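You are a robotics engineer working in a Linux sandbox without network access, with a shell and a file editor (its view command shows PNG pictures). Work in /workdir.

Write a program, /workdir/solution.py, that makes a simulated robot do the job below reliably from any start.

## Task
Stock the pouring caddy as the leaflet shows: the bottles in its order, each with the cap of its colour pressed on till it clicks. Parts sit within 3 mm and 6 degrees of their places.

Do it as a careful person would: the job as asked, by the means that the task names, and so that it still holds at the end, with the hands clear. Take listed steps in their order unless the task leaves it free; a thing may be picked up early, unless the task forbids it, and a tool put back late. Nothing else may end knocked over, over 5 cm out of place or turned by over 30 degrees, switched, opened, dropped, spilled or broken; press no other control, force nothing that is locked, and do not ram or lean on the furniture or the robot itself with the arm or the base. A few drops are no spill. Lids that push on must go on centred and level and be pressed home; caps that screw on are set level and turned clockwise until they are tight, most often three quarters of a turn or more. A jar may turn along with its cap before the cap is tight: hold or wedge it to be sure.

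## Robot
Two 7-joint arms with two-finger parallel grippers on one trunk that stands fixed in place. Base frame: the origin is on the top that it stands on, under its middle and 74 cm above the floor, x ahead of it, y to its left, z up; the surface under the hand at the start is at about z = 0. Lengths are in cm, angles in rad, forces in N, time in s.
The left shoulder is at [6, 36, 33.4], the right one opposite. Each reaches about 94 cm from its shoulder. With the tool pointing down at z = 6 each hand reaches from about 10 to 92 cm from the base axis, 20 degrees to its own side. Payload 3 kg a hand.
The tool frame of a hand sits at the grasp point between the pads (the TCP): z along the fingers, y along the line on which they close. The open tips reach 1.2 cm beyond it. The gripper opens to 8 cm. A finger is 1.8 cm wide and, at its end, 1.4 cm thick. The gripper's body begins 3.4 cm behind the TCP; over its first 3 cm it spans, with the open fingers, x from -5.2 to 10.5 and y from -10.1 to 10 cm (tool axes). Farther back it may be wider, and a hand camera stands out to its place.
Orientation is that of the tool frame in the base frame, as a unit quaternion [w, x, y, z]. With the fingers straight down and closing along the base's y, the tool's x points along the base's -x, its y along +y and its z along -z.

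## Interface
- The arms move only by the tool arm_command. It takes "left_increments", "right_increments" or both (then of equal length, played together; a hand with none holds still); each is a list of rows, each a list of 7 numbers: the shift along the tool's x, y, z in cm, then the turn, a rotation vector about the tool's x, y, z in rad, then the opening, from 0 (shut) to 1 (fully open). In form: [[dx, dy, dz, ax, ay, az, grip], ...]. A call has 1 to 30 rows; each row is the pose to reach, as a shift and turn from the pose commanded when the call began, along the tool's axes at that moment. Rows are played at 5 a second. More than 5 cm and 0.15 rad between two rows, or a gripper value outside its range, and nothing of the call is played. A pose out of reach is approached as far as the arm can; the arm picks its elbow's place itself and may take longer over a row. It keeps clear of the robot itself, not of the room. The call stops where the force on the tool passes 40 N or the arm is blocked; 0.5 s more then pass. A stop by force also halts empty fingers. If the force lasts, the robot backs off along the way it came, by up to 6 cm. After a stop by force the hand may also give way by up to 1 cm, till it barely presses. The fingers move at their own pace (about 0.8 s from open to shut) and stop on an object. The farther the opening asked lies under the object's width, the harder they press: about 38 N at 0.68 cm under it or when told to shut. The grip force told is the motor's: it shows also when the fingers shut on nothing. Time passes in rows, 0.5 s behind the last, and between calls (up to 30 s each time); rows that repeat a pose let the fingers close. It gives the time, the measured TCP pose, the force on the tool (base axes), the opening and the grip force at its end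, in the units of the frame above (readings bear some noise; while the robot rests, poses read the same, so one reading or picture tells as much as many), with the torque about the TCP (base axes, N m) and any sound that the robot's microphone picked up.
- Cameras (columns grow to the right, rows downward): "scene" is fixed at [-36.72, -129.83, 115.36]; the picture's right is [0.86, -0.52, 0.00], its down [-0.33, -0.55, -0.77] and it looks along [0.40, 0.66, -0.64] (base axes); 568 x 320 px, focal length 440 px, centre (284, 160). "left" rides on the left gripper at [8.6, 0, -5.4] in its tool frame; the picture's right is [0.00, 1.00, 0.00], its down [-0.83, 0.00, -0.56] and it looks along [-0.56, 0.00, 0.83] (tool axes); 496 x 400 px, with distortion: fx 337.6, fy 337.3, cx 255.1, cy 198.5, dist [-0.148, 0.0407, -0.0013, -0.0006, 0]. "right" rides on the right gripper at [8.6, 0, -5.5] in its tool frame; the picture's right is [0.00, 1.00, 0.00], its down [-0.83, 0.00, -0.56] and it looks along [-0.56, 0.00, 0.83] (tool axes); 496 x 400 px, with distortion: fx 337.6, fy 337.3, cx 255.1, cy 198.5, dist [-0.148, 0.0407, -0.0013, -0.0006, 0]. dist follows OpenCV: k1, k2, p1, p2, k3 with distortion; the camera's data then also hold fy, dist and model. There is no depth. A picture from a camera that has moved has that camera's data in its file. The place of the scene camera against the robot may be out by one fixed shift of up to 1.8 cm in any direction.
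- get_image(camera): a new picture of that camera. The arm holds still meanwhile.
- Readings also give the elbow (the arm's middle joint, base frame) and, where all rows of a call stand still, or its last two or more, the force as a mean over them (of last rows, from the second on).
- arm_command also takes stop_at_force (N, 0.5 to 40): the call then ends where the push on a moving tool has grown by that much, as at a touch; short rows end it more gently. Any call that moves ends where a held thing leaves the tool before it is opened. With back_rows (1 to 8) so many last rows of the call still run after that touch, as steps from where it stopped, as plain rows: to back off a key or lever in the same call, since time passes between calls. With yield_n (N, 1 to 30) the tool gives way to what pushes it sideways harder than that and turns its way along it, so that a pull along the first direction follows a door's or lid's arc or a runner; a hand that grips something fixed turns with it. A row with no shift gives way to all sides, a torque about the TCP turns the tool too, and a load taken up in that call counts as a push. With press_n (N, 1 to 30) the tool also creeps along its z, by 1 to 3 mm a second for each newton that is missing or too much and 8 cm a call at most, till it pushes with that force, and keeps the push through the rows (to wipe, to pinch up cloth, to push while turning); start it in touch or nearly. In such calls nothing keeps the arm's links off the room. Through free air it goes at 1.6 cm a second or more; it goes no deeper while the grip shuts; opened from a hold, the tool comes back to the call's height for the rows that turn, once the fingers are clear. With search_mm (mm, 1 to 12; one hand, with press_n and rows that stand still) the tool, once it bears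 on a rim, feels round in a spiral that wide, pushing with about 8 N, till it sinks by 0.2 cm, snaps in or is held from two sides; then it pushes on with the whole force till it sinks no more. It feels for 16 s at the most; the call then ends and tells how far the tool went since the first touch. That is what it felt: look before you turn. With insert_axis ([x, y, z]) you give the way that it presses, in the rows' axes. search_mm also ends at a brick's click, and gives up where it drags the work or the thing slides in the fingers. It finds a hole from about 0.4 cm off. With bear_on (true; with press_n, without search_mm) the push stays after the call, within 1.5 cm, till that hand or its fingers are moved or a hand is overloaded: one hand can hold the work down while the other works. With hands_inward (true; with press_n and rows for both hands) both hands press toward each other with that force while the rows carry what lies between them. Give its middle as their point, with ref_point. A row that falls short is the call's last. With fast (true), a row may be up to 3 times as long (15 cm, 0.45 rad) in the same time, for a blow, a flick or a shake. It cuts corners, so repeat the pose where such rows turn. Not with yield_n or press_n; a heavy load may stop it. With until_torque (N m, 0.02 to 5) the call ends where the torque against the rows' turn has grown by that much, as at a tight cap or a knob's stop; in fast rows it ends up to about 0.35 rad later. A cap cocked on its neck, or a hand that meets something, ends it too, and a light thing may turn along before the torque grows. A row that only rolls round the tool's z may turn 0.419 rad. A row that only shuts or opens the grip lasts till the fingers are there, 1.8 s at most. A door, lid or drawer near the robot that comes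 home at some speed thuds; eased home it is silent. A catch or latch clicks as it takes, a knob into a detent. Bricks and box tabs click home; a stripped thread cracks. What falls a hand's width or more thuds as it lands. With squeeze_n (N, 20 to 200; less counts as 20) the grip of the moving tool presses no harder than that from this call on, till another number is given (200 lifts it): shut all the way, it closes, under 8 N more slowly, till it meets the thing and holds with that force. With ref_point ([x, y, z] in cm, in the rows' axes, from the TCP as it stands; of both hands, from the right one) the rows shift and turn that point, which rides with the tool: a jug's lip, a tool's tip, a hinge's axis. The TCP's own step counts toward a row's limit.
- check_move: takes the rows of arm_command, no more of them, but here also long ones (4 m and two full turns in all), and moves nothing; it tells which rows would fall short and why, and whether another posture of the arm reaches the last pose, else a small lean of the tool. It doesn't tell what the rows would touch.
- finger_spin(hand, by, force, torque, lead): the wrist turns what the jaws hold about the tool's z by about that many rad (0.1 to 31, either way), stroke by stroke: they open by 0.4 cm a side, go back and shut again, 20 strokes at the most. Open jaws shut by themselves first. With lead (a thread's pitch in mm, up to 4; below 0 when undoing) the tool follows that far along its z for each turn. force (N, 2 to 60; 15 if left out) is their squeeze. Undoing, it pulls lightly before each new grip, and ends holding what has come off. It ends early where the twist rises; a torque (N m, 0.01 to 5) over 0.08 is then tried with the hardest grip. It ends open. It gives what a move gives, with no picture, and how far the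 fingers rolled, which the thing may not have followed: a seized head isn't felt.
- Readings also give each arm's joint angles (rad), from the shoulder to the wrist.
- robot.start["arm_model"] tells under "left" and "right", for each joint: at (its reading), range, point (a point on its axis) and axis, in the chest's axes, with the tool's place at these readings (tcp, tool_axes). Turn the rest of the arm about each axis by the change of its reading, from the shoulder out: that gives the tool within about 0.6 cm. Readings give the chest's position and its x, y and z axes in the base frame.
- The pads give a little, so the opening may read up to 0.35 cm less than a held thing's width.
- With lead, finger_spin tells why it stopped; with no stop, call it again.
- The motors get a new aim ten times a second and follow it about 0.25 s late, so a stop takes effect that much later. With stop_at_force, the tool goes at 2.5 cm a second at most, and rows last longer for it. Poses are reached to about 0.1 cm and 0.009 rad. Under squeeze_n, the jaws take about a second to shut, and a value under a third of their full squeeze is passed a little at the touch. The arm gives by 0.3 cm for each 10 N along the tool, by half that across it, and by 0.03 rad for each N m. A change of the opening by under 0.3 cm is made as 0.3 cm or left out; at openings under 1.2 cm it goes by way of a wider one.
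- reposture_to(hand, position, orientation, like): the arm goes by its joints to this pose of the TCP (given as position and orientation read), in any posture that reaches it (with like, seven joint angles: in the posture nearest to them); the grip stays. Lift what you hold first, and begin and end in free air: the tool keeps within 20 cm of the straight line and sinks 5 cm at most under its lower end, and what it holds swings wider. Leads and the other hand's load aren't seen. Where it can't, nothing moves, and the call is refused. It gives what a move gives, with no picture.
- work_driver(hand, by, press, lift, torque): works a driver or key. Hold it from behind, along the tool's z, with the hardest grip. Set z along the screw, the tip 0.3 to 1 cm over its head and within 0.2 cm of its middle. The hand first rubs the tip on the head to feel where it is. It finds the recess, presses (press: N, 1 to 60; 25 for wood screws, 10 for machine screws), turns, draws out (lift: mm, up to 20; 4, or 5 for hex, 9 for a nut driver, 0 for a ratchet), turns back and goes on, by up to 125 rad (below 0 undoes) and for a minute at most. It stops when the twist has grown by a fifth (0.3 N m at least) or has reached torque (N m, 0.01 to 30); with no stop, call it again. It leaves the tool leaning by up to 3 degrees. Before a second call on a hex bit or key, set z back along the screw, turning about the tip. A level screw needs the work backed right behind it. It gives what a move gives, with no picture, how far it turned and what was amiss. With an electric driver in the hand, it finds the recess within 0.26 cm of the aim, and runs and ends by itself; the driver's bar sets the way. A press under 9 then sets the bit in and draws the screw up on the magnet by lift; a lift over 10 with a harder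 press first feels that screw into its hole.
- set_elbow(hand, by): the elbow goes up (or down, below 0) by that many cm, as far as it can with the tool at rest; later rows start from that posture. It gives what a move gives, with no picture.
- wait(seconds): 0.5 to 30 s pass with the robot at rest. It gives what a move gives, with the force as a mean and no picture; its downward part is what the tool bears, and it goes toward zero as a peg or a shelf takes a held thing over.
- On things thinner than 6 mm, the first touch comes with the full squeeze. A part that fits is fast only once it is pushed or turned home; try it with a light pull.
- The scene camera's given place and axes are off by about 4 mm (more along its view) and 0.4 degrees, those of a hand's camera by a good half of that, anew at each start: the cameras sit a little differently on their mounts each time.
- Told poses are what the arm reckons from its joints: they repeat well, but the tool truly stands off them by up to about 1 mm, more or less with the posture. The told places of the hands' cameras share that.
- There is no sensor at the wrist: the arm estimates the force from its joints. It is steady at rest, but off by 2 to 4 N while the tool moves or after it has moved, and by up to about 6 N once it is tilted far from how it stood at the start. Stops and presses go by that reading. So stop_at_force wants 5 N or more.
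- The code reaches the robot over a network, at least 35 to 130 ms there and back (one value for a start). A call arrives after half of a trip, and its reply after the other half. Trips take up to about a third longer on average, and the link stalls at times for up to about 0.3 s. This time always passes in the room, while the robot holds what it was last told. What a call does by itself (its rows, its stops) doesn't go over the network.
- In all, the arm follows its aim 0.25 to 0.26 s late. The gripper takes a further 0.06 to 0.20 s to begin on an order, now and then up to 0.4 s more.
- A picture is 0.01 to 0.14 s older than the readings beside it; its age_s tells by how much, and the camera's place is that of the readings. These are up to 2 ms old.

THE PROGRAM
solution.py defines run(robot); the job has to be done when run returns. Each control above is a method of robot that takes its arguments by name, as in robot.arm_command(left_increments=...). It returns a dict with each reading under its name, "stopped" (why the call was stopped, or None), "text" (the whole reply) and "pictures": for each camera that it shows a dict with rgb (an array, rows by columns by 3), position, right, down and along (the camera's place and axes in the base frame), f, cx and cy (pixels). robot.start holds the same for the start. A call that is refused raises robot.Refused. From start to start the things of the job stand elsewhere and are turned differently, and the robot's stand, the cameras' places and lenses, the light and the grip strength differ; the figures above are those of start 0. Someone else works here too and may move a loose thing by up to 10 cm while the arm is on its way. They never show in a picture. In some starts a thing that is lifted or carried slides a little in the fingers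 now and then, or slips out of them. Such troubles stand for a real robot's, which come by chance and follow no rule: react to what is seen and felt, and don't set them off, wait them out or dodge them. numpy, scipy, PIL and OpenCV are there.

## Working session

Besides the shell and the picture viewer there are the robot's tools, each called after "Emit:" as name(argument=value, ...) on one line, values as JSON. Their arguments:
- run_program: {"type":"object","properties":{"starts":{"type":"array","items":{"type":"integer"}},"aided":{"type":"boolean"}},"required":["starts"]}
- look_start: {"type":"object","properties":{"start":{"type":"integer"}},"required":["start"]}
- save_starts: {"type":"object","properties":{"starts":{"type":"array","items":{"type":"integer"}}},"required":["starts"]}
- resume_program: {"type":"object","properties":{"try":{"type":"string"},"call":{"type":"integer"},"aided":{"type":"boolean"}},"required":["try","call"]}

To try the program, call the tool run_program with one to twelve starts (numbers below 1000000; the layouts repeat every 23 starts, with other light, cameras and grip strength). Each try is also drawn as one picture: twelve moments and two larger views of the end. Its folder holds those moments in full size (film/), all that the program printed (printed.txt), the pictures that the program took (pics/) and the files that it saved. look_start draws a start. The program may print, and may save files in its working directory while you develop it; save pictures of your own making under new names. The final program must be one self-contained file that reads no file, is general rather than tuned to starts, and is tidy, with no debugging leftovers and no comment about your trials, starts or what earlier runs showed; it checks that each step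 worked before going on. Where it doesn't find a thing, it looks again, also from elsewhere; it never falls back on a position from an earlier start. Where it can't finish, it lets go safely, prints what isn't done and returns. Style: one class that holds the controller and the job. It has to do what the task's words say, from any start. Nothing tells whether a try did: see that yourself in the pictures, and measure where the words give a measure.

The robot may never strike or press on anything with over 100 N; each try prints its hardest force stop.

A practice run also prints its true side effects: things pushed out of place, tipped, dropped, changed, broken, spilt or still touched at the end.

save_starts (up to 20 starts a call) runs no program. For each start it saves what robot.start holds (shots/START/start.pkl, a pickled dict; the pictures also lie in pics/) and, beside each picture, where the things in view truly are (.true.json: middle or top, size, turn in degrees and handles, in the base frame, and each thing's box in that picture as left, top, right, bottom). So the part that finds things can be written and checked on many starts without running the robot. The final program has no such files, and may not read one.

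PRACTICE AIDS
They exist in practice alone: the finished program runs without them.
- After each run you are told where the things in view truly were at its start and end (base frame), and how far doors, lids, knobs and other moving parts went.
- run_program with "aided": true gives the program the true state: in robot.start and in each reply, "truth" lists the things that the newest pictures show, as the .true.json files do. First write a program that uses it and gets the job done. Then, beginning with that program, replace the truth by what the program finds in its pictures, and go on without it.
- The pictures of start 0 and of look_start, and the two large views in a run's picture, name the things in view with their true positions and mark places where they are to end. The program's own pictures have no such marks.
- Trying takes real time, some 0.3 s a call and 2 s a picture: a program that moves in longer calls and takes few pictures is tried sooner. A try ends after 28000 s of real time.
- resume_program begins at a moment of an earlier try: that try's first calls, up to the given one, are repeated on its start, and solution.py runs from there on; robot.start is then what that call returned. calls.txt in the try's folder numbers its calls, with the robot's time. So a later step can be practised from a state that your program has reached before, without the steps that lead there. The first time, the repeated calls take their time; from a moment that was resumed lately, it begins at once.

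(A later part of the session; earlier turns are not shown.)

```bash
cd /workdir; cat src/40_vision.py
```

```text
# ------------------------------------------------------------------------------------ vision

# A tone is (log red/green, log blue/green, log brightness), taken against the table's own tone.
WOOD = np.array([0.17, -0.29, 5.1])
# Glossy things mirror the table, so each colour lies on a ray from it: the ray's end, where on it
# the colour sets in, and its range of brightness.
COLOURS = {
    "green": ((-0.43, -0.20), 0.35, (-2, 2)), "red": ((0.78, 0.18), 0.30, (-2, 2)),
    "yellow": ((-0.03, -0.75), 0.35, (-0.9, 2)), "purple": ((0.08, 0.82), 0.45, (-2, 2)),
    "orange": ((0.12, -0.30), 0.45, (-0.9, 2)), "blue": ((-0.52, 0.58), 0.55, (-2, 2)),
    "pink": ((0.36, 0.52), 0.45, (-2, 2)), "sky": ((-0.38, 0.43), 0.68, (-2, 2)),
    "teal": ((-0.64, 0.21), 0.40, (-2, 2)), "white": ((-0.15, 0.24), 0.55, (-0.6, 2)),
    "black": ((-0.14, 0.30), 0.55, (-3, -0.5)), "brown": ((0.02, 0.17), 0.40, (-3, -0.2))}
MUTED = ("white", "black", "brown")
# Woods lie in a patch round a tone instead.
WOODS = {"wood": ((0, 0), 0.12, -0.9), "birch": ((0.04, -0.02), 0.16, -1.2)}
CELL = 0.4  # Side of a cell in maps of the table.
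CLEAR_AHEAD, CLEAR_ASIDE = 49, 102  # Where nothing has been seen, furniture is assumed from this far on.
TRUST = 0.35  # What edges count without the colour, for a thing that is expected there.
Fit = namedtuple("Fit", "score pose")


def tones_of(rgb):
    logs = np.log(rgb + 10)
    return np.stack([logs[..., 0] - logs[..., 1], logs[..., 2] - logs[..., 1], logs.mean(-1)], axis=-1)


def ramp(values, middle, width):
    return np.clip((values - middle) / width + 0.5, 0, 1)


def likeness(tones, colour):
    """How much tones are like a colour, from 0 to 1."""
    if colour in WOODS:
        middle, width, darkest = WOODS[colour]
        return ramp(-norm(tones[..., :2] - middle), -width, 0.06) * ramp(tones[..., 2], darkest, 0.3)
    end, onset, (darkest, lightest) = COLOURS[colour]
    length = np.hypot(*end)
    along = (tones[..., 0] * end[0] + tones[..., 1] * end[1]) / length
    aside = (tones[..., 0] * end[1] - tones[..., 1] * end[0]) / length
    like = ramp(along / length, onset, 0.25) * ramp(0.06 + 0.17 * along - np.abs(aside), 0, 0.08)
    if colour in MUTED:
        like *= ramp(-along, -length - 0.14, 0.08)
    if colour == "black":
        like = np.maximum(like, ramp(-tones[..., 2], 1.25, 0.2) * ramp(-norm(tones[..., :2] - np.multiply(end, 0.45)), -0.16, 0.08))
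    return like * ramp(tones[..., 2], darkest, 0.2) * ramp(-tones[..., 2], -lightest, 0.2)


def sample(image, pixels):
    flat = pixels.reshape(-1, 2).astype(np.float32)
    rows = np.resize(flat, (len(flat) // 512 + 1, 512, 2))
    values = cv2.remap(image, rows, None, cv2.INTER_LINEAR, borderMode=cv2.BORDER_REPLICATE)
    return values.reshape(-1, *image.shape[2:])[:len(flat)].reshape(pixels.shape[:-1] + image.shape[2:])


@dataclass(eq=False)
class Picture:
    """A hand camera's picture, with the tool's pose and the parts of the robot that may hide things."""
    data: dict
    hand: str
    tool: np.ndarray
    mount: np.ndarray
    robot: list
    wood: np.ndarray = field(default_factory=WOOD.copy)

    @property
    def eye(self):
        return (self.tool @ self.mount)[:3, 3]

    @cached_property
    def rgb(self):
        return cv2.GaussianBlur(np.asarray(self.data["rgb"], np.float32), (0, 0), 0.6)

    def project(self, points):
        x, y, depth = carry(inverse(self.tool @ self.mount), points).T
        x, y = (np.clip(value / np.maximum(depth, 1e-3), -3, 3) for value in (x, y))
        k1, k2, p1, p2, k3 = self.data["dist"]
        r2 = x * x + y * y
        gain = 1 + r2 * (k1 + r2 * (k2 + r2 * k3)) + 2 * (p1 * y + p2 * x)
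        return np.c_[(x * gain + p2 * r2) * self.data["f"] + self.data["cx"], (y * gain + p1 * r2) * self.data["fy"] + self.data["cy"]]

    def shows(self, points, solids=(), alike=()):
        """Which points are in the frame, not hidden by the robot or by the solids, and not in front of those alike in colour."""
        pixels = self.project(points)
        shown = ((pixels > 3) & (pixels < np.array(np.shape(self.data["rgb"])[1::-1]) - 4)).all(1)
        for hiders, grow, beyond in ((self.robot, 0.15, 0), (solids, -0.07, 0), (alike, 0.1, 1)):
            if len(hiders) and shown.any():
                shown[shown] = ~Solids(hiders).hide(self.eye, points[shown] + beyond * (points[shown] - self.eye), grow)
        return shown

    def tones(self, points):
        return tones_of(sample(self.rgb, self.project(points))) - self.wood

    def balance(self, solids):
        """Measures the table's tone in this picture's light."""
        points = table_grid((0, self.eye[1] - 40), (46, self.eye[1] + 40), 1.0).reshape(-1, 3)
        tones = self.tones(points[self.shows(points, solids)]) + self.wood
        for width in (0.16, 0.12, 0.08):
            near = tones[norm(tones[:, :2] - self.wood[:2]) < width]
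            if len(near) > 60:
                self.wood = np.median(near[near[:, 2] > np.percentile(near[:, 2], 80) - 0.35], axis=0)


def disc(size):
    return cv2.getStructuringElement(cv2.MORPH_ELLIPSE, (size, size))


def table_grid(low, high, cell=CELL):
    return np.stack(np.meshgrid(np.arange(low[0], high[0], cell), np.arange(low[1], high[1], cell), 0.0, indexing="ij"), -1)[:, :, 0]


def outline(picture, thing, solids):
    """Where the thing's edges should be seen: points, their outward normals in the picture, their parts."""
    eye = carry(inverse(thing.pose), [picture.eye])[0]
    pieces = []
    for index, part in enumerate(thing.shape.parts):
        ahead = unit(np.clip(eye, part.points.min(0), part.points.max(0)) - eye)
        right = unit(np.cross(ahead, (0.31, 0.53, 0.79)))
        rays = (part.points - eye) @ np.c_[right, np.cross(ahead, right), ahead]
        hull = cv2.convexHull(np.float32(1000 * rays[:, :2] / rays[:, 2:]), returnPoints=False).ravel()
        corners = part.points[np.r_[hull, hull[0]]]
        sides = np.diff(corners, axis=0)
        run = np.r_[0, np.cumsum(norm(np.cross(sides, unit(corners[:-1] + sides / 2 - eye))))]
        step = max(3 * norm(part.points.mean(0) - eye) / picture.data["f"], run[-1] / 130)
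        places = np.interp(np.arange(step / 2, run[-1], step), run, np.arange(len(run)))
        side = places.astype(int)
        pieces.append((corners[side] + sides[side] * (places - side)[:, None], unit(sides[side]), np.full(len(side), index)))
    points, tangents, parts = (np.concatenate(column) for column in zip(*pieces))
    points, tangents = carry(thing.pose, points), tangents @ thing.pose[:3, :3].T
    shown = picture.shows(points, list(solids) + thing.solids)
    points, tangents = points[shown], tangents[shown]
    along = unit(picture.project(points + 0.01 * tangents) - picture.project(points))
    return points, np.c_[along[:, 1], -along[:, 0]], parts[shown]


def edge_profiles(picture, thing, points, normals, parts, span):
    """Along each normal, pixel by pixel: how much the picture has the wanted edge, and its exact offset."""
    offsets = np.arange(-span - 5, span + 6)
    pixels = picture.project(points)[:, None] + offsets[:, None] * normals[:, None]
    sideways = np.c_[-normals[:, 1], normals[:, 0]][:, None]
    rgb = sum(sample(picture.rgb, pixels + step * sideways) for step in (-1.3, 0, 1.3)) / 3
    change = np.gradient(rgb, axis=1)
    slope = norm(change)
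    before, here, after = slope[:, 4:-6], slope[:, 5:-5], slope[:, 6:-4]
    strength = here / (rgb[:, 5:-5].mean(-1) + 40)
    scores = strength ** 2 / (strength ** 2 + 0.04 ** 2) * (0.8 + 0.2 * np.tanh(strength / 0.2)) * (here >= before) * (here > after)
    for index, part in enumerate(thing.shape.parts):
        own = parts == index
        if part.light:
            scores[own] *= np.where(change[own, 5:-5].sum(-1) * part.light < 0, 1, 0.2)
        if part.colour:
            like = likeness(tones_of(rgb[own]) - picture.wood, thing.colour if part.colour == "own" else part.colour)
            inside, outside = np.maximum(like[:, 1:-9], like[:, 3:-7]), like[:, 8:-2]
            scores[own] *= (0.3 + 0.7 * inside) * (1 - 0.7 * outside)
    return scores, offsets[5:-5] + 0.5 * (before - after) / np.minimum(before - 2 * here + after, -1e-6)


def fit(thing, pictures, solids, spread, axes=np.eye(4)):
    """The pose in which the thing's edges match the pictures best, and how well, from 0 to 1.

    spread tells how far the present pose may be off: shifts along and turns about the axes,
    which pass through the thing's middle unless they are given with an origin of their own.
    """
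    pivot = axes if axes[:3, 3].any() else shift(*thing.middle) @ axes
    spread, start, moved = np.array(spread, float), thing.pose, np.zeros(6)
    for first in (True, False, False):
        thing = replace(thing, pose=pivot @ motion(moved * spread) @ inverse(pivot) @ start)
        nudges = [pivot @ motion(step) @ inverse(pivot) for step in 1e-3 * np.diag(spread)]
        seen = [(picture, *outline(picture, thing, solids)) for picture in pictures if picture.shows(thing.probes).any()]
        seen = [view for view in seen if len(view[1]) > 10]
        if not seen:
            return Fit(0.0, start)
        jacobian = np.vstack([np.transpose([((picture.project(carry(nudge, points)) - picture.project(points)) * normals).sum(1) * 1e3
                                            for nudge in nudges]) for picture, points, normals, _ in seen])
        span = int(np.clip(2.5 * norm(jacobian).max(), 5, 40)) if first else 5
        scores, offsets = (np.vstack(column) for column in zip(*(edge_profiles(view[0], thing, *view[1:], span) for view in seen)))
        rows, step = np.arange(len(scores)), np.zeros(6)
        if first:
            guesses = np.random.default_rng(0).normal(size=(1200, 6)) * np.linspace(0, 1.5, 1200)[:, None] * (spread > 0)
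            blurred = ndimage.grey_dilation(scores, structure=-0.9 / (1 + span / 4) * np.abs(np.arange(-span // 3, span // 3 + 1))[None])
            columns = np.clip(np.rint(guesses @ jacobian.T).astype(int) + span, 0, 2 * span)
            step = guesses[np.argmax(blurred[rows, columns].mean(1) - 0.004 * norm(guesses) ** 2)]
        for width in (2.5, 2.0, 1.5, 1.2, 1.0):
            pull = scores * np.exp(-0.5 * ((offsets - (jacobian @ step)[:, None]) / width) ** 2)
            weights, targets = pull.max(1), offsets[rows, pull.argmax(1)]
            weighted = jacobian.T * weights / 1.5 ** 2
            step = np.linalg.solve(weighted @ jacobian + np.eye(6), weighted @ targets - moved)
        moved = moved + step
    return Fit(weights.sum() / (len(weights) + 5), pivot @ motion(moved * spread) @ inverse(pivot) @ start)


def sight(thing, pictures, solids, spread, axes=np.eye(4), trust=0.0):
    """Like fit, with a score that also counts how well the thing's colour fills its outline, or else only by the share trust."""
    found = fit(thing, pictures, solids, spread, axes)
    probes = carry(found.pose, thing.shape.probes)
    fill = np.concatenate([likeness(picture.tones(probes), thing.colour)[picture.shows(probes, solids)] for picture in pictures])
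    return found._replace(score=found.score * (trust + (1 - trust) * fill.sum() / (len(fill) + 1)))


def best_of(sightings):
    return max(sightings, key=lambda sighting: sighting.score, default=Fit(0.0, None))


def clearest(expected, *others):
    """The expected sighting, unless another is clearly better."""
    best = best_of(others)
    return best if best.score > 1.25 * expected.score + 0.02 else expected


def sliding(thing, reach):
    """The spread of a thing that may have slid and turned on a level surface."""
    is_round = thing.shape.spins == ROUND and abs(thing.pose[2, 2]) > 0.9
    return reach, reach, 0, 0, 0, 0 if is_round else reach / (0.4 + 0.6 * thing.shape.radius)


def tumbling(thing, reach):
    """The spread of a thing that may have moved in any way, and its axes."""
    roll = 0 if thing.shape.spins == ROUND else reach / (0.4 + 0.6 * norm(thing.shape.points[:, :2]).max())
    swing = reach / (0.4 + 0.6 * thing.shape.radius)
    return (reach, reach, reach * (0.6 + 0.25 * thing.shape.radius), swing, swing, roll), thing.pose @ shift(*thing.shape.middle)


@lru_cache(40)
def colour_mask(picture, colour):
    """How like the colour each pixel is.

    Birch, which has the table's tone, must also stand out as a light strip; a white patch with its surround may be the black canvas's back.
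    """
    tones = np.float32(tones_of(picture.rgb) - picture.wood)
    mask = likeness(tones, colour)
    if colour == "birch":
        mask *= ramp(cv2.morphologyEx(cv2.medianBlur(tones[..., 2], 5), cv2.MORPH_TOPHAT, disc(25)), 0.10, 0.14)
    if colour == "black":
        mask = np.maximum(mask, cv2.dilate(cv2.erode(np.float32(likeness(tones, "white")), disc(11)), disc(31)))
    return np.float32(mask)


def colour_map(pictures, colour, grid, height, solids, alike=(), views=1):
    """How like the colour the pictures show the grid's points, raised to a height: less in too few views, nan in none."""
    points = grid + height * UP
    coarse = points[::2, ::2].reshape(-1, 3)
    total, seen = np.zeros((2, *grid.shape[:2]), np.float32)
    for picture in pictures:
        shown = picture.shows(coarse, solids, alike).reshape(points[::2, ::2].shape[:2])
        shown = shown.repeat(2, 0).repeat(2, 1)[:grid.shape[0], :grid.shape[1]]
        if shown.any():
            total[shown] += sample(colour_mask(picture, colour), picture.project(points[shown]))
            seen += shown
    return total / np.where(seen, np.maximum(seen, views), np.nan)


def best_footprints(votes, grid, corners, angles, count):
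    """The poses on the grid in which a footprint has most votes inside it and fewest around it."""
    size = int(norm(corners[:, :2]).max() / CELL) + 4
    scores = []
    for angle in angles:
        cells = carry(turn("z", angle), corners)[:, 1::-1] / CELL + size
        inside = cv2.fillConvexPoly(np.zeros((2 * size + 1,) * 2, np.float32), cv2.convexHull(np.int32(cells * 16)), 1, shift=4)
        ring = cv2.dilate(inside, np.ones((7, 7))) - cv2.dilate(inside, np.ones((3, 3)))
        scores.append(cv2.filter2D(np.nan_to_num(votes), -1, inside / inside.sum() - ring / ring.sum(), borderType=cv2.BORDER_CONSTANT))
    best, angle = np.max(scores, axis=0), np.take(angles, np.argmax(scores, axis=0))
    peaks = np.argwhere((best == ndimage.maximum_filter(best, 9)) & (best > max(0.08, 0.4 * best.max())))
    return [shift(*grid[i, j]) @ turn("z", angle[i, j]) for i, j in sorted(peaks.tolist(), key=lambda peak: -best[tuple(peak)])[:count]]


def likely_poses(thing, rest, pictures, grid, solids, alike, count):
    """The poses of that rest in which the pictures have the thing's colour."""
    corners = carry(rest, thing.shape.points)
    votes = colour_map(pictures, thing.colour, grid, corners[:, 2].min() + min(np.ptp(corners[:, 2]) / 2, 4), solids, alike)
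    steps = 1 if thing.shape.spins == ROUND and abs(rest[2, 2]) > 0.9 else int(6 + thing.shape.radius)
    flips = around(1 if thing.shape.spins > 1 and rest[2, 2] > 0.9 or thing.shape is CAP else 2)
    return [pose @ turn("z", flip) @ rest for pose in best_footprints(votes, grid, corners, around(steps) / 2, count) for flip in flips]


def misfit(shape, poses, solids):
    """For each pose how far a thing of that shape floats or is sunk; the solids have holes, so sinking into them counts less."""
    points = carry(poses, shape.skin)
    over_table, over_solids = points[..., 2].min(1), Solids(solids).room(points, np.zeros(1))
    return np.max([np.minimum(over_table, over_solids), -over_table, -0.3 * over_solids], axis=0)


def tumbled_poses(thing, pictures, grid, solids, alike):
    """Poses of any kind in which the pictures have the thing's colour: random tries, of which the best of each place breed."""
    shape, rng = thing.shape, np.random.default_rng(0)
    heights = np.arange(0.15, 13, CELL)
    cloud = np.nan_to_num(np.dstack([colour_map(pictures, thing.colour, grid, height, solids, alike, 2.5) for height in heights]))
    origin = grid[0, 0] + heights[0] * UP
    seeds = origin + CELL * np.argwhere(cloud >= 0.6 * ndimage.uniform_filter(cloud, (3, 3, 1)).max())
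    body = np.vstack([part.points for part in shape.parts if part.colour != "white"])
    centre, half = (body.max(0) + body.min(0)) / 2, np.ptp(body, axis=0) / 2
    rim = body[rng.permutation(len(body))[:40]] - centre
    inner, outer = np.vstack([rim * (1 - 0.25 / half.clip(0.3)), shape.probes[:30] - centre]), rim * (1 + 0.6 / half)

    def colour_at(points):
        return ndimage.map_coordinates(cloud, ((carry(poses, points) - origin) / CELL).T, order=1, mode="nearest").mean(0)

    poses = motion(np.c_[seeds[rng.integers(len(seeds), size=12000)], Rotation.random(12000, rng).as_rotvec()])
    for step in (1.0, 0.7, 0.5, 0.3, 0.2, 0):
        costs = 0.5 * colour_at(outer) - colour_at(inner)
        poses, costs = poses[np.argsort(costs)[:2000]], np.sort(costs)[:2000]
        poses = poses[np.argsort(costs + 0.1 * misfit(shape, poses @ shift(*-centre), solids))]
        places = np.c_[poses[:, :3, 3] / (2 + shape.radius), 1.2 * poses[:, :3, 2] * np.sign(poses[:, :1, 2])]
        poses = poses[np.sort(np.unique(np.rint(places), axis=0, return_index=True)[1])[:100]]
        if step:
            nudges = rng.normal(size=(40, 6)) * np.linspace(0, step, 40)[:, None] * np.repeat((1, 1.5 / shape.radius), 3)
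            poses = (poses @ motion(nudges)[:, None]).reshape(-1, 4, 4)
    return [pose @ flip @ shift(*-centre) for pose in poses[:14] for flip in (UPRIGHT, ON_HEAD)]


def laid_down(shape, pose):
    """The nearest pose in which a thing of that shape rests on a level surface."""
    turns = turn("z", around(720)) if shape.spins == ROUND else shape.turns
    ups = (np.array(shape.lies)[:, None] @ turns)[..., 2, :3].reshape(-1, 3) @ pose[:3, :3].T
    best, middle = np.argmax(ups[:, 2]), carry(pose, [shape.middle])[0]
    righting = motion(np.r_[middle, unit(np.cross(ups[best], UP)) * np.arccos(min(ups[best, 2], 1))]) @ shift(*-middle)
    pose = righting @ pose @ inverse(turns[best % len(turns)])
    return shift(z=min(SURFACES - carry(pose, shape.points)[:, 2].min(), key=abs)) @ pose


def apart(shape, pose, other):
    """How far a thing's outline in one pose is from that in the other."""
    return norm(carry(pose, shape.points)[:, None] - carry(other, shape.points)).min(1).max()


def sight_fallen(thing, pictures, grid, solids, alike, doubted):
    """The best sighting of a thing that may have gone from its pose to anywhere on the grid; the doubted poses count less."""
    shape, rng = thing.shape, np.random.default_rng(0)

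    def judge(pose, reach, is_level=False):
        guess = replace(thing, pose=pose)
        score, pose = fit(guess, pictures, solids, *((sliding(guess, reach),) if is_level else tumbling(guess, reach)))
        probes = carry(pose, shape.probes)
        shown = np.array([picture.shows(probes, solids, alike) for picture in pictures])
        fill = np.sum(shown * [sample(colour_mask(picture, thing.colour), picture.project(probes)) for picture in pictures])
        score *= fill / max(shown.sum(), 1.8 * len(probes)) * shown.mean(1).max()
        score *= 0.7 ** sum(apart(shape, pose, other) < 1 for other in doubted)
        return Fit(score / (1 + (misfit(shape, pose[None], solids)[0] / 0.8) ** 2), pose)

    pool = [judge(pose, 0.4) for pose in tumbled_poses(thing, pictures, grid, solids, alike)]
    pool += [judge(pose, 0.6, True) for rest in shape.rests for level in SURFACES
             for pose in likely_poses(thing, shift(z=level) @ rest, pictures, grid, solids, alike, 2)]
    if thing.pose is not None:
        pool += [judge(shift(z=level - carry(thing.pose, shape.points)[:, 2].min()) @ thing.pose, 0.6, True) for level in SURFACES]
    for reach in (0.6, 0.5, 0.4, 0.3, 0.15):
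        leaders = []
        for _, pose in sorted(pool, key=lambda sighting: -sighting.score):
            if len(leaders) < 12 * reach and all(apart(shape, pose, leader) > 1.2 for leader in leaders):
                leaders.append(pose)
        for pose in leaders:
            spread, axes = tumbling(replace(thing, pose=pose), reach)
            nudges = motion(rng.normal(size=(5, 6)) * spread * np.linspace(0, 2, 5)[:, None])
            pool += [judge(laid_down(shape, pose), reach, True)] + [judge(nudged, reach) for nudged in axes @ nudges @ inverse(axes) @ pose]
    score, pose = best_of(pool)
    level = best_of(judge(laid_down(shape, pose), reach, True) for reach in (0.15, 0.4))
    return Fit(score, level.pose if level.score > np.interp(apart(shape, pose, level.pose), (0.5, 2), (0.6, 1)) * score else pose)


def openness(picture, thing, solids):
    """Above 0 if the picture has a mouth where the thing's should be, below if it has a closed face; 0 if it does not show that side."""
    _, rim, inside, shade = thing.shape.mouth
    points = carry(thing.pose, np.vstack([rim, inside]))
    if unit(picture.eye - points.mean(0)) @ unit(points.mean(0) - thing.middle) < 0.35 or picture.shows(points, solids).mean() < 0.9:
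        return 0.0
    brightness = picture.tones(points)[:, 2]
    return np.percentile(brightness[:len(rim)], 30) - (np.median(brightness[len(rim):]) if len(inside) else 0) - shade


def sides(right, left):
    """Solids for what may stand beside the stretch of table that has been seen."""
    return [box((CLEAR_AHEAD, left, 0), (200, 200, 200)), box((-100, max(left + 15, CLEAR_ASIDE), 0), (200, 200, 200)),
            box((CLEAR_AHEAD, -200, 0), (200, right, 200)), box((-100, -200, 0), (200, min(right - 15, -CLEAR_ASIDE), 200))]


def chart_table(pictures, grid, solids):
    """From where the table's wood shows: its free cells, and solids for the walls and for strange things."""
    wood = colour_map(pictures, "wood", grid, 0, [solid._replace(pad=1.5) for solid in solids])
    speck = disc(9)
    low, high = np.percentile(grid[ndimage.binary_opening(wood > 0.5, speck)], (0.05, 99.95), axis=0)
    table = ((grid >= low) & (grid <= high)).all(-1)
    labels, count = ndimage.label(ndimage.binary_opening(table & (wood < 0.5), speck))
    room = [box((high[0], -200, 0), (200, 200, 200)), *sides(low[1], high[1])]
    for label in range(1, count + 1):
        middle, size, degrees = cv2.minAreaRect(np.float32(grid[labels == label][:, :2]))
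        if (labels == label).sum() * CELL ** 2 > 15:
            room.append(Solid(shift(*middle, 3) @ turn("z", np.radians(degrees)), np.array([*size, 6]) / 2, False, 0.7))
    return table & np.isfinite(wood) & (labels == 0), room
```

```bash
cd /workdir; export OMP_NUM_THREADS=1 OPENBLAS_NUM_THREADS=1; python3 dev/build.py dev; cd dev; time python3 t96.py "'028_start67',110,6,15,1" "'028_start67',121,3,15,1" "'028_start67',132,6,15,1" "'028_start67',192,3,15,1" "'028_start67',216,3,15,1" "'028_start67',237,6,15,1" "'027_start52',1422,3,15,1" "'027_start52',1433,3,15,1" "'027_start58',923,3,15,1" "'027_start58',933,6,15,1" "'027_start58',886,3,15,1" 2>&1 | tail -20
```

```text
2280 lines
028_start67 110 black canvas score 0.13 [45.08 58.68 11.09] lean 78 noted False last [19.99 41.84  0.  ] 9s
028_start67 121 black canvas score 0.16 [38.73 69.46  8.82] lean 36 noted False last [52.15 75.79  0.  ] 7s
028_start67 132 black canvas score 0.15 [37.75 68.91  8.8 ] lean 87 noted False last [20.04 75.85  0.  ] 12s
028_start67 192 black canvas score 0.33 [31.43  3.67  0.9 ] lean 180 noted True last [34.94  3.98  0.  ] 7s
028_start67 216 black canvas score 0.23 [30.64  4.53  3.14] lean 79 noted True last [11.68 18.92  0.  ] 8s
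028_start67 237 black canvas score 0.15 [ 4.74 21.    4.25] lean 109 noted False last [-6.13  4.03  0.  ] 10s
027_start52 1422 black canvas score 0.17 [36.67 32.27 10.33] lean 39 noted False last [51.94 50.82  0.  ] 9s
027_start52 1433 black canvas score 0.19 [33.87 34.06 10.81] lean 22 noted False last [20.08 50.92  0.  ] 10s
027_start58 923 black canvas score 0.23 [68.45 35.19  2.02] lean 150 noted True last [52.07 50.68  0.  ] 8s
027_start58 933 black canvas score 0.12 [23.86 27.96  4.76] lean 94 noted False last [20.11 50.61  0.  ] 12s
027_start58 886 black canvas score 0.11 [52.66 30.06  4.  ] lean 124 noted False last [52.14 16.69  0.  ] 8s
real	1m42.451s
user	1m35.552s
sys	0m0.293s
```

```bash
cd /workdir; cat src/50_motion.py
```

```text
# ------------------------------------------------------------------------ controller and job

CRUISE = 13.5  # Height above which hands and loads cross the table.
ATTEMPTS, PASSES = 12, 3
# Until the room has been seen, the arms keep out of the far part of the table and from beside it.
UNSEEN_ROOM = [box((64, -200, 0), (200, 200, 200)), box((CLEAR_AHEAD, -200, 0), (200, 200, 30)), *sides(-44, 44)]
BEHIND_TABLE = box((-200, -200, -0.5), (0, 200, 0))
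# A way to bring a hand down on a thing in that pose: from which posture, with the other arm in which,
# and the direction from which it makes the last stretch.
Reach = namedtuple("Reach", "cost hand grip pose posture park lift")
# How a hand leaves again: along lift up to a level, then straight to the place at which it started in that posture.
WayOut = namedtuple("WayOut", "lift level start posture")
Load = namedtuple("Load", "thing hand grip")


def cheapest(reaches):
    return min(reaches, key=lambda reach: reach.cost, default=None)


class Setback(Exception):
    """A step did not work."""


class CaddyStocker:
    """Drives the robot and does the job."""

    def __init__(self, robot):
        self.robot = robot
        self.reading = dict(robot.start)
        self.rng = np.random.default_rng(0)
        self.opening = dict.fromkeys(HANDS, FULL_GAP)
        self.mount = {hand: CAMERA.copy() for hand in HANDS}
        self.wood = dict.fromkeys(HANDS, WOOD)
        self.pad_views = {hand: [] for hand in HANDS}
        self.shunned = {hand: [] for hand in HANDS}
        self.caddy, self.rack, self.leaflet = Thing(CADDY, "brown"), Thing(RACK, "wood"), Thing(LEAFLET, "white")
        self.stock = stock_list(self.caddy)
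        self.things = [self.caddy, self.rack, self.leaflet, *self.stock]
        self.room_solids = UNSEEN_ROOM
        self.grid = self.free = None         # Points on the table, and which of them have nothing strange on them.
        self.way_out = {}                    # For a hand that is down, how it came there.
        self.load = None
        self.last_seen = {}
        self.missed = defaultdict(list)      # For a thing, the poses in which the fingers did not get it.
        self.unfaced = {thing for thing in self.stock if thing.shape is CAP}  # Their mouths may be at either end.
        self.faint = set()                   # Things that are hard to see, so that not seeing them means little.
        self.given_up = set()                # Lost things that have been searched for in vain.
        self.done = set()
        self.setbacks = self.misses = 0      # Setbacks with the thing that is due, and since the last pick.
        self.heard = ""

    # ---- talking to the robot

    def call(self, control, **arguments):
        """Runs a control and returns why it was stopped, if it was."""
        try:
            reply = getattr(self.robot, control)(**arguments)
        except self.robot.Refused as refusal:
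            raise Setback(f"{control} was refused: {refusal}") from refusal
        self.reading.update(reply)
        self.heard += reply.get("heard") or ""
        return reply["stopped"]

    def read(self, hand, name):
        return np.array(self.reading[f"{hand}_{name}"], float)

    def tool(self, hand):
        pose = shift(*self.read(hand, "position"))
        pose[:3, :3] = Rotation.from_quat(np.roll(self.read(hand, "orientation"), -1)).as_matrix()
        return pose

    def posture(self, hand):
        return self.read(hand, "joint angles")

    def play(self, hand, steps, **options):
        rows = [[*map(float, step), self.opening[hand] / FULL_GAP] for step in steps]
        return self.call("arm_command", **{f"{hand}_increments": rows}, **options)

    def glide(self, hand, *goals, stride=3.0, start=None, **options):
        """Moves the tool along straight lines through the goals, by at most stride for each row; tells why it did not arrive.

        The moves count from where the tool is, or from start: where it would be if nothing pressed on it.
        """
        rows, start = [np.zeros(6)], self.tool(hand) if start is None else start
        for goal in goals:
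            way = six_of(inverse(start) @ goal) - rows[-1]
            count = int(max(norm(way[:3]) / stride, norm(way[3:]) / min(0.1, stride / 5))) + 1
            rows += list(rows[-1] + np.linspace(0, way, min(count, 30 // len(goals)) + 1)[1:])
        stopped = self.play(hand, rows[1:], **options)
        return stopped or not self.has_reached(hand, goals[-1]) and f"the {hand} arm falls short"

    def has_reached(self, hand, goal):
        miss = six_of(inverse(goal) @ self.tool(hand))
        return norm(miss[:3]) < 0.45 and norm(miss[3:]) < 0.04

    def approach(self, hand, *goals, **options):
        """Like glide, but not to arrive is a setback, after which the arm shuns the postures of that way down."""
        stopped = self.glide(hand, *goals, **options)
        if not self.has_reached(hand, goals[-1]):
            self.shunned[hand] += [self.posture(hand), self.way_out[hand].posture]
            raise Setback(stopped)

    def set_fingers(self, hand, opening, **options):
        self.opening[hand] = float(np.clip(opening, 0, FULL_GAP))
        self.play(hand, [np.zeros(6)], **options)

    # ---- planning motions

    def solids(self, *without):
        return [solid for thing in self.things if thing.pose is not None and thing not in without for solid in thing.solids]

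    def scene(self, hand, other, level, *without):
        """The solids and the zones that an arm must keep clear of, with the other in that posture and the table at that level."""
        arm = arm_solids(OTHER[hand], other)
        return (Solids(TRUNK + arm + self.room_solids + self.solids(*without) + [floor_at(level)]),
                Solids(FOOT_ZONES + [solid._replace(pad=solid.pad + BERTH) for solid in arm]))

    def carries(self, hand):
        return self.load is not None and self.load.hand == hand

    def spheres(self, hand):
        """The hand, with its load."""
        spheres = hand_spheres(self.opening[hand])
        return with_load(spheres, self.load.thing, self.load.grip) if self.carries(hand) else spheres

    def is_at(self, hand, posture):
        return np.abs(self.posture(hand) - posture).max() < 0.2

    def parks(self, hand):
        """Where the arm can wait, the nearest first."""
        return sorted(PARKS, key=lambda park: norm(park - self.posture(hand)))

    def aversion(self, hand, postures, other):
        """High for postures at a joint's limit, folded, close to the other arm's shoulder, and where the robot would not go before."""
        wrists, shoulder = carry(link_frames(hand, postures)[:, 8], [(0, 0, -13)]), link_spheres(link_frames(OTHER[hand], other), (1, 2))
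        costs = 4 * ramp(-sphere_gap(wrists, np.array([12]), *shoulder), -2.5, 5) + 4 * np.exp(-limit_room(postures) / 0.04).sum(1)
        elbow, roll, wrist = postures[:, 3], np.abs(postures[:, 4]), postures[:, 5]
        costs += 4 * ramp(elbow, 2.95, 0.12) + 8 * ramp(elbow, 2.78, 0.12) * ramp(-np.abs(roll - 1.6), -0.5, 0.2)
        costs += 2 * ramp(-wrist, -0.2, 0.5) * ramp(roll, 1.1, 0.6)
        return costs + sum(4 * (np.abs(postures - shunned).max(1) < 0.4) for shunned in self.shunned[hand])

    def effort(self, hand, postures, park):
        """The cost of going to each posture, with the other arm parked there."""
        return posture_cost(postures, self.posture(hand)) + self.aversion(hand, postures, park) + 0.5 * (not self.is_at(OTHER[hand], park))

    def route(self, hand, goal):
        """Postures from the present one to the goal between which the arm can swing freely, high over the table."""
        start, spheres = self.posture(hand), self.spheres(hand)
        scenes = self.scene(hand, self.posture(OTHER[hand]), 0), [Solids([floor_at(CRUISE - 1.5)] + (self.held().solids if self.carries(OTHER[hand]) else []))]
        vias = start + self.rng.uniform(size=(900, 1)) * (goal - start)
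        vias += self.rng.uniform(-0.7, 1, (900, 1)).clip(0) * (DRAWN_IN - vias) * (DRAWN_IN != 0)
        vias += self.rng.normal(size=(900, 7)) * np.linspace(0.15, 1.0, 900)[:, None] * (1, 0.8, 0.6, 0.8, 0.6, 0.7, 1)
        end_room = [arm_room(hand, np.array([start, goal]), spheres, *scene) for scene in scenes]

        def passable(a, b):
            path = np.linspace(a, b, int(np.abs(b - a).max() / 0.035) + 2)
            away = np.abs(path[:, None] - (start, goal)).max(2)
            wanted = [np.minimum(1.5, (room - slack + 4 * away).min(1)) for room, slack in zip(end_room, (0.1, 1.0))]
            return all((arm_room(hand, path[first::5], spheres, *scene) >= least[first::5]).all()
                       for first in (2, 4, 0, 1, 3) if first < len(path) for scene, least in zip(scenes, wanted))

        if passable(start, goal):
            return [start, goal]
        vias = vias[(limit_room(vias).min(1) > 0.1) & (link_frames(hand, vias)[:, 8, 2, 3] < 70)]
        vias = vias[np.min([arm_room(hand, vias, spheres, *scene) for scene in scenes], axis=0) > 2.5]
        nodes = np.vstack([goal, vias[::len(vias) // 120 + 1]])
        to_goal = norm(nodes - goal) + 0.5 * (np.arange(len(nodes)) > 0)
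        tolls = 0.5 + 0.4 * self.aversion(hand, nodes, self.posture(OTHER[hand])) * (np.arange(len(nodes)) > 0)
        queue, reached = [(0.0, 0.0, -1, ())], set()
        for _ in range(2500):
            if not queue:
                break
            _, length, node, trail = heapq.heappop(queue)
            points = [start] + [nodes[index] for index in trail]
            if node in reached or trail and not passable(*points[-2:]):
                continue
            if node == 0:
                return points
            reached.add(node)
            lengths = length + norm(nodes - points[-1]) + tolls
            for index, total in enumerate(lengths):
                heapq.heappush(queue, (total + 3 * to_goal[index], total, index, trail + (index,)))
        raise Setback(f"no free way for the {hand} arm")

    def stray(self, hand, posture):
        """How far the arm's links are from where they are in that posture."""
        frames = link_frames(hand, np.array([posture, self.posture(hand)]))
        return norm(frames[0, :, :3, 3] - frames[1, :, :3, 3])[[4, 5, 8]].max()

    def reposture(self, hand, posture):
        """Goes to a posture by the joints or, where the robot refuses that, by leading the tool along the same way."""
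        pose, start = tool_at(hand, posture), self.posture(hand)
        try:
            stopped = self.call("reposture_to", hand=hand, position=pose[:3, 3].tolist(), like=posture.tolist(),
                                orientation=np.roll(Rotation.from_matrix(pose[:3, :3]).as_quat(), 1).tolist())
        except Setback:
            for via in np.linspace(start, posture, int(np.abs(posture - start).max() / 0.3) + 2)[1:]:
                if (stopped := self.glide(hand, tool_at(hand, via))) or self.stray(hand, via) > 8:
                    break
        if stopped:
            raise Setback(stopped)

    def swing(self, hand, goal):
        """Brings the arm to a posture, planning anew whenever it has left the route."""
        for slack in (2.5, 2.5, 6, 6, 6):
            points = self.route(hand, goal)
            legs = [np.linspace(a, b, int(np.abs(b - a)[:6].max() / 0.9) + 2)[1:] for a, b in zip(points, points[1:])]
            for posture in np.vstack(legs):
                self.reposture(hand, posture)
                if not self.is_at(hand, posture):
                    break
            if self.stray(hand, goal) < slack and norm((self.tool(hand) - tool_at(hand, goal))[:3, 3]) < 1:
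                return
        raise Setback(f"the {hand} arm has not reached its posture")

    def park(self, hand, posture):
        for _ in range(3):
            with suppress(Setback):
                if not self.is_at(hand, posture):
                    self.swing(hand, posture)
        if not self.is_at(hand, posture):
            raise Setback(f"the {hand} arm cannot get out of the way")

    def travel(self, hand, goal, park):
        """Parks the other arm, if need be after making way for it, and brings this one to a posture."""
        try:
            self.park(OTHER[hand], park)
        except Setback:
            self.park(hand, self.parks(hand)[0])
            self.park(OTHER[hand], park)
        try:
            self.swing(hand, goal)
        except Setback:
            self.shunned[hand].append(goal)
            raise

    def come_down(self, hand, goal, lift, distance, **options):
        """Brings a hand to that distance from the goal, in the direction of lift, and notes the way back."""
        hover = shift(*distance * lift) @ goal
        self.way_out.setdefault(hand, WayOut(lift, hover[2, 3], self.tool(hand)[:3, 3], self.posture(hand)))
        self.approach(hand, hover, stride=1.5, **options)

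    def rise(self, hand):
        """Takes a hand back the way it came down, also if its load slips out meanwhile."""
        if hand in self.way_out:
            lift, level, start, _ = self.way_out.pop(hand)
            for _ in range(2):
                tool = self.tool(hand)
                goals = shift(*max(level - tool[2, 3], 0) * lift / lift[2]) @ tool, shift(*start - tool[:3, 3]) @ tool
                if "left the tool" not in (self.glide(hand, *goals, stride=1.2) or ""):
                    break
```

```bash
cd /workdir; cat src/60_seeing.py
```

```text
    # ---- seeing

    def calibrate(self, hand, data):
        """Measures how the camera sits on its hand, from where it shows the open pads."""
        self.pad_views[hand].append(Picture(data, hand, np.eye(4), CAMERA, []))
        found = fit(Thing(PADS, "black", np.eye(4)), self.pad_views[hand], [], (0.14, 0.14, 0.3, 0.0015, 0.0015, 0.0015), CAMERA)
        if found.score > 0.5:
            self.mount[hand][:] = inverse(found.pose) @ CAMERA

    def picture(self, hand):
        self.call("wait", seconds=0.5)
        data = self.robot.get_image(camera=hand)["pictures"][hand]
        if self.read(hand, "finger_gap") > FULL_GAP - 0.05 and len(self.pad_views[hand]) < 5:
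            self.calibrate(hand, data)
        arms = arm_solids(OTHER[hand], self.posture(OTHER[hand]), -3.4) + arm_solids(hand, self.posture(hand))[:12]
        fingers = [solid for side in HANDS for solid in finger_solids(self.tool(side), self.read(side, "finger_gap"))]
        picture = Picture(data, hand, self.tool(hand), self.mount[hand], TRUNK + arms + fingers, self.wood[hand])
        picture.balance(self.solids())
        self.wood[hand] = picture.wood
        return picture

    def look(self, points, distance, slants, headings=around(12), without=(), earlier=(), hands=None):
        """A picture from the place that shows most of the points, away from where the earlier ones were taken."""
        eyes = np.array([shift(*points.mean(0)) @ turn("z", angle) @ turn("y", -slant) @ shift(z=distance)
                         for slant in slants for angle in headings]) @ DOWN @ turn("z", np.pi / 2)
        tools, solids = eyes @ inverse(CAMERA), self.solids(*without)
        shown = np.array([replace(self.pad_views["left"][0], tool=tool, robot=TRUNK + finger_solids(tool, FULL_GAP))
                         .shows(points, solids).mean() for tool in tools])
        view_costs = 8 * (1 - shown) + sum(4 * np.exp(-3 * norm(eyes[:, :3, 3] - old.eye) / distance) for old in earlier)
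        for _ in range(4):
            options = []
            for hand in hands or ([self.load.hand] if self.load else HANDS):
                postures, index = solve_postures(hand, tools, 33)
                park = self.posture(OTHER[hand]) if self.carries(OTHER[hand]) else self.parks(OTHER[hand])[0]
                costs, scene = self.effort(hand, postures, park) + view_costs[index], self.scene(hand, park, CRUISE - 1.5)
                for batch in np.array_split(np.argsort(costs), len(costs) // 150 + 1) if len(costs) else ():
                    free = batch[arm_room(hand, postures[batch], self.spheres(hand), *scene) > 1.5]
                    if len(free):
                        options.append((costs[free[0]], hand, postures[free[0]], park))
                        break
            if options:
                _, hand, posture, park = min(options)
                with suppress(Setback):
                    self.travel(hand, posture, park)
                    return self.picture(hand)
        raise Setback("no place to look from")

    def overview(self, places, distance, slants=(0, 0.25, 0.5), earlier=()):
        """Pictures of the table around each of the places that can be looked at."""
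        pictures = []
        for place in places:
            points = table_grid(np.subtract(place, 0.4 * distance), np.add(place, 0.45 * distance), 0.1 * distance).reshape(-1, 3)
            with suppress(Setback):
                pictures.append(self.look(points, distance, slants, earlier=earlier))
                pictures[-1].robot += self.held().solids if self.load else []
        return pictures

    def look_round(self, place, distance, earlier=()):
        """Pictures of the table around a place from above and from two sides, other than the earlier ones."""
        pictures = []
        for slants in ((0, 0.25, 0.4), (0.5, 0.7), (0.5, 0.7)):
            pictures += self.overview([place], distance, slants, [*earlier, *pictures])
        return pictures

    def move(self, thing, pose):
        """Notes a thing's pose, or with None that it is lost or lifted; what is in or on it goes along."""
        old, thing.pose = thing.pose, pose
        if old is not None:
            self.last_seen[thing] = replace(thing, pose=old)
        for rider in self.things:
            if rider.base is thing and pose is not None and rider in self.done:
                self.move(rider, rider.goal)
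            elif rider.base is thing and rider.pose is not None:
                self.move(rider, None if pose is None else pose @ inverse(old) @ rider.pose)

    def note(self, thing, sighting, base=None):
        """Takes a sighting for true if it is clear enough, and tells if it is; less will do in a seat, and for a caddy with things in it."""
        if base and base is thing.host:
            is_clear = sighting.score > max((0.4 if thing in self.done else 0.7) * thing.shape.sure, thing.shape.chance)
        else:
            is_clear = sighting.score > (0.6 if thing is self.caddy and self.done else 1) * thing.shape.sure
        if is_clear:
            self.move(thing, sighting.pose)
            thing.base = base
        return is_clear

    def alike(self, thing):
        """The solids of what has or may have the same colour as the thing."""
        colours = ("white", "blue", "teal") if thing.colour == "black" else (thing.colour,)
        others = [other for other in self.things if other.colour not in colours or other is thing]
        room = [BEHIND_TABLE, *(self.room_solids if self.free is not None else [])]
        return self.solids(*others) + room + (TRUNK if thing.colour in MUTED else [])

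    def sight_resting(self, thing, pictures, grid):
        """The best sighting of a thing in its usual rest somewhere on the grid, and the best one elsewhere."""
        solids = self.solids(thing)
        poses = likely_poses(thing, thing.shape.rests[0], pictures, grid, solids, solids + TRUNK, 4)
        if thing is self.caddy:  # Seen in part, it also matches the picture one well further on.
            poses = [pose @ shift(x) for pose in poses[:4] for x in (0, -PITCH, PITCH)]
        for reach in (0.7, 0.3):
            sightings = [sight(replace(thing, pose=pose), pictures, solids, sliding(replace(thing, pose=pose), reach)) for pose in poses]
            poses = [sighting.pose for sighting in sightings]
        best = best_of(sightings)
        return best, best_of(rival for rival in sightings if norm((rival.pose - best.pose)[:3, 3]) > 3)

    def spot(self, thing, pictures, grid):
        """Searches the pictures for a thing in its usual rest; tells if it is clearly there."""
        best, _ = self.sight_resting(thing, pictures, grid)
        if best.score:
            self.last_seen[thing] = replace(thing, pose=best.pose)
        return self.note(thing, best)

    def spot_stock(self, pictures, grid):
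        """Finds the loose stock: first what is least mistakable, since a thing that is known is not taken for another."""
        def doubt(thing):
            best, rival = self.sight_resting(thing, pictures, grid)
            return thing.shape is CAP, (rival.score - best.score) / thing.shape.sure

        for thing in sorted((thing for thing in self.stock if thing.shape not in PLATES), key=doubt):
            self.spot(thing, pictures, grid)

    def spot_leaflet(self, pictures, grid):
        """Finds the leaflet's stand by the strip of table that its foot covers."""
        covered = 1 - 2 * colour_map(pictures, "wood", grid, 0, self.solids())
        poses = best_footprints(covered, grid, LEAFLET.points, np.linspace(-0.3, 0.3, 31), 1)
        self.leaflet.pose = poses[0] if poses else None

    def spot_rack(self, pictures, grid):
        """Finds the rack, which hardly stands out from the table, together with what stands in it."""
        plates = (thing for thing in self.stock if thing.shape in PLATES)
        slots = {thing: slot for thing, slot in zip(plates, RACK_SLOTS) if thing.base is self.rack or thing not in self.last_seen}
        inmates = [replace(thing, pose=slot) for thing, slot in slots.items()]
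        parts = [part._replace(points=carry(inmate.pose, part.points)) for inmate in inmates for part in inmate.shape.parts]
        whole = replace(RACK, parts=RACK.parts + parts, solids=RACK.solids + [solid for inmate in inmates for solid in inmate.solids])
        solids, sightings = self.solids(self.rack, *slots), []
        for inmate in inmates[:1]:
            for pose in likely_poses(inmate, shift(z=0.5), pictures, grid, solids, (), 3):
                pose = fit(replace(inmate, pose=pose), pictures, solids, (0.4, 0.4, 0, 0, 0, 0.15)).pose
                guesses = [pose @ flip @ inverse(twin.pose) for flip in inmate.shape.turns for twin in inmates if twin.shape is inmate.shape]
                sightings += [fit(Thing(whole, "teal", guess), pictures, solids, (0.3, 0.3, 0, 0, 0, 0.06)) for guess in guesses]
        if self.note(self.rack, best_of(sightings)):
            for thing, slot in slots.items():
                thing.pose, thing.base = self.rack.pose @ slot, self.rack

    def survey(self):
        """Finds the caddy, then the leaflet, the stock and the bounds of the room."""
        pictures = []
        for place in itertools.product((27, 40, 15), (12, -15, 42, -42)):
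            pictures += self.overview([place], 48)
            if pictures and self.spot(self.caddy, pictures, table_grid((0, -70), (60, 80))):
                break
        else:
            raise Setback("the caddy was not found")
        y = self.caddy.middle[1]
        self.grid = table_grid((-6, y - 70), (80, y + 70))
        places = [(x, y + side) for side, rows in zip((42, 14, -14, -42), itertools.cycle(((18, 50), (50, 18)))) for x in rows]
        pictures += self.overview(places, 46)
        self.spot(self.caddy, pictures, self.grid)
        near = self.grid[20:-25, 40:-30]
        self.spot_leaflet(pictures, table_grid((36, y - 40), (64, y + 40)))
        self.spot_rack(pictures, near)
        self.spot_stock(pictures, near)
        self.find_lost(self.caddy)
        self.free, room = chart_table(pictures, self.grid, self.solids())
        self.room_solids = room + (UNSEEN_ROOM[1:2] if self.leaflet.pose is None else [])

    def refit_caddy(self, pictures):
        if self.caddy.pose is not None:
            self.note(self.caddy, sight(self.caddy, pictures, self.solids(self.caddy), sliding(self.caddy, 0.3)))

    def find(self, thing):
        """Looks for a lost thing: around where it was last, then all over the table, from ever new sides."""
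        y, last = self.grid[..., 1].mean(), self.last_seen.get(thing)
        places = [] if last is None else [(last.middle[:2], 36), (last.middle[:2], 28)]
        pictures = []
        for place, distance in places + [((x, y + side), 38) for side in (0, 34, -34) for x in (52, 20)]:
            pictures += self.look_round(place, distance, pictures)
            if pictures:
                self.locate(thing, pictures[-6:], table_grid(np.subtract(place, 24), np.add(place, 24)))
            if thing.pose is not None:
                if last is not None and norm(thing.middle - last.middle) < 0.5:
                    self.faint.add(thing)
                if thing.shape.mouth:
                    self.unfaced.add(thing)
                self.given_up.discard(thing)
                return
        self.missed[thing].clear()
        self.given_up.add(thing)
        raise Setback(f"the {thing} was not found")

    def locate(self, thing, pictures, grid):
        """Notes where the pictures show a lost thing: in its seat, in the rack, or anyhow and anywhere on the grid."""
        if thing is self.caddy:
            self.spot(thing, pictures, self.grid)
        elif thing is self.rack or thing.shape in PLATES and thing not in self.last_seen:
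            self.spot_rack(pictures, self.grid)
        else:
            self.refit_caddy(pictures)
            seated, racked = self.sight_seated(thing, pictures), self.sight_racked(thing, pictures)
            fallen = sight_fallen(self.last_seen.get(thing, thing), pictures, grid, self.solids(), self.alike(thing), self.missed[thing])
            best = clearest(best_of((seated if seated.score > thing.shape.chance else racked, racked)), fallen)
            if best is seated or best is racked:
                self.note(thing, best, thing.host if best is seated else self.rack)
            elif self.note(thing, best) and self.caddy.pose is not None:
                is_sunk = (np.abs(carry(inverse(self.caddy.pose) @ best.pose, thing.shape.skin)) < CADDY.parts[0].points.max(0) - 0.5).all(1).any()
                thing.base = self.caddy if is_sunk and abs(best.pose[2, 2]) > 0.95 else None

    def find_lost(self, due):
        """Finds what has got lost, since it may be in the way; only the thing that is due must be found."""
        for thing in self.things:
            if thing.pose is None and thing is not self.leaflet and not (self.load and self.load.thing is thing):
                if thing in (due, self.caddy):
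                    self.find(thing)
                elif thing not in self.done | self.given_up:
                    with suppress(Setback):
                        self.find(thing)

    def sight_racked(self, thing, pictures):
        """The best sighting of the thing in a free slot of the rack."""
        slots = self.rack.pose @ RACK_SLOTS if self.rack.pose is not None and thing.shape in PLATES else ()
        taken = [other.pose[:3, 3] for other in self.stock if other.base is self.rack and other.pose is not None]
        return best_of(self.resight(replace(thing, pose=slot, base=self.rack), pictures, self.solids())
                       for slot in slots if all(norm(slot[:3, 3] - foot) > 2 for foot in taken))

    def sight_seated(self, thing, pictures):
        """The best sighting of the thing in its seat or stuck on its way in."""
        def at(height, aside, along):
            spread = aside, aside, along, aside / 4, aside / 4, 0.02 * (thing.shape.spins < ROUND)
            return sight(replace(thing, pose=shift(z=height) @ thing.goal), pictures, self.solids(thing), spread)

        if not self.is_ready(thing):
            return best_of(())
        return clearest(best_of(at(0, aside, 0.05) for aside in (0.06, 0.12)), *(at(share * thing.shape.entry, 0.12, 0.4) for share in (0.5, 1)))

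    def resight(self, thing, pictures, solids, doubt=1):
        """Looks for a thing close to where it is taken to be: leaning in the rack, slid on a level surface, or askew."""
        if thing.base is self.rack:
            return sight(thing, pictures, solids, doubt * np.array((0.08, 0.04, 0.04, 0.025, 0.012, 0.01)), thing.pose, TRUST)
        if thing.is_level:
            return sight(thing, pictures, solids, sliding(thing, 0.3 * doubt), trust=TRUST)
        askew, level = sight(thing, pictures, solids, *tumbling(thing, 0.15 * doubt), TRUST), laid_down(thing.shape, thing.pose)
        if thing.base or apart(thing.shape, thing.pose, level) > 1:
            return askew
        return clearest(self.resight(replace(thing, pose=level), pictures, solids, doubt), askew)

    def review(self, picture, wanted):
        """Refits the wanted thing and the loose ones in a picture, and notices those that are gone from their places."""
        lost = []
        for thing in self.things:
            if thing.pose is None or thing is self.leaflet or thing.base and thing is not wanted:
                continue
            solids = self.solids(thing) + (self.held().solids if self.load else [])
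            shown = picture.shows(thing.probes, solids)
            least = 0.7 if thing is not wanted else 0.05 if thing is self.caddy else 0.3
            if shown.mean() > least and norm(picture.eye - thing.middle) < 40:
                if thing is self.caddy and unit(picture.eye - thing.probes[shown].mean(0))[2] < 0.5:
                    continue  # A grazing view tells little about how far off it is.
                found = self.resight(thing, [picture], solids)
                if thing is wanted and found.score < thing.shape.sure:
                    found = clearest(found, self.resight(thing, [picture], solids, 3))
                is_bare = likeness(picture.tones(thing.probes[shown]), "wood").mean() > 0.6
                if found.score > 0.5 * thing.shape.sure:
                    self.move(thing, found.pose)
                elif shown.mean() > 0.7 and thing.base in (None, self.rack) and thing not in self.faint and (thing is wanted or is_bare):
                    lost.append(thing)
        for thing in lost:
            self.move(thing, None)
        if lost:
            raise Setback(f"the {lost[0]} is no longer where it was")

    def face(self, thing):
        """Finds out on which side a hollow thing has its mouth, by looking at the sides that may have it."""
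        shape, pictures = thing.shape, []
        twins = shift(*shape.middle) @ turn("y", around(shape.mouth.twins)) @ shift(*-shape.middle)
        evidence, headings = np.zeros(len(twins)), around(24)
        for _ in range(5):
            doubtful = twins[evidence > evidence.max() - 0.1]
            outwards = unit(carry(thing.pose @ doubtful, shape.mouth.rim).mean(1) - thing.middle)
            is_facing = ((turn("z", headings) @ turn("y", -0.7))[:, :3, 2] @ outwards.T).max(1) > 0.5
            if len(doubtful) == 1 or not is_facing.any():
                break
            try:
                pictures.append(self.look(thing.probes, 27, (0.6, 0.75), headings[is_facing], [thing], pictures))
            except Setback:
                return
            self.review(pictures[-1], thing)
            evidence += [openness(pictures[-1], replace(thing, pose=thing.pose @ twin), self.solids(thing)) for twin in twins]
        thing.pose = thing.pose @ twins[np.argmax(evidence)]
        self.unfaced.discard(thing)
```

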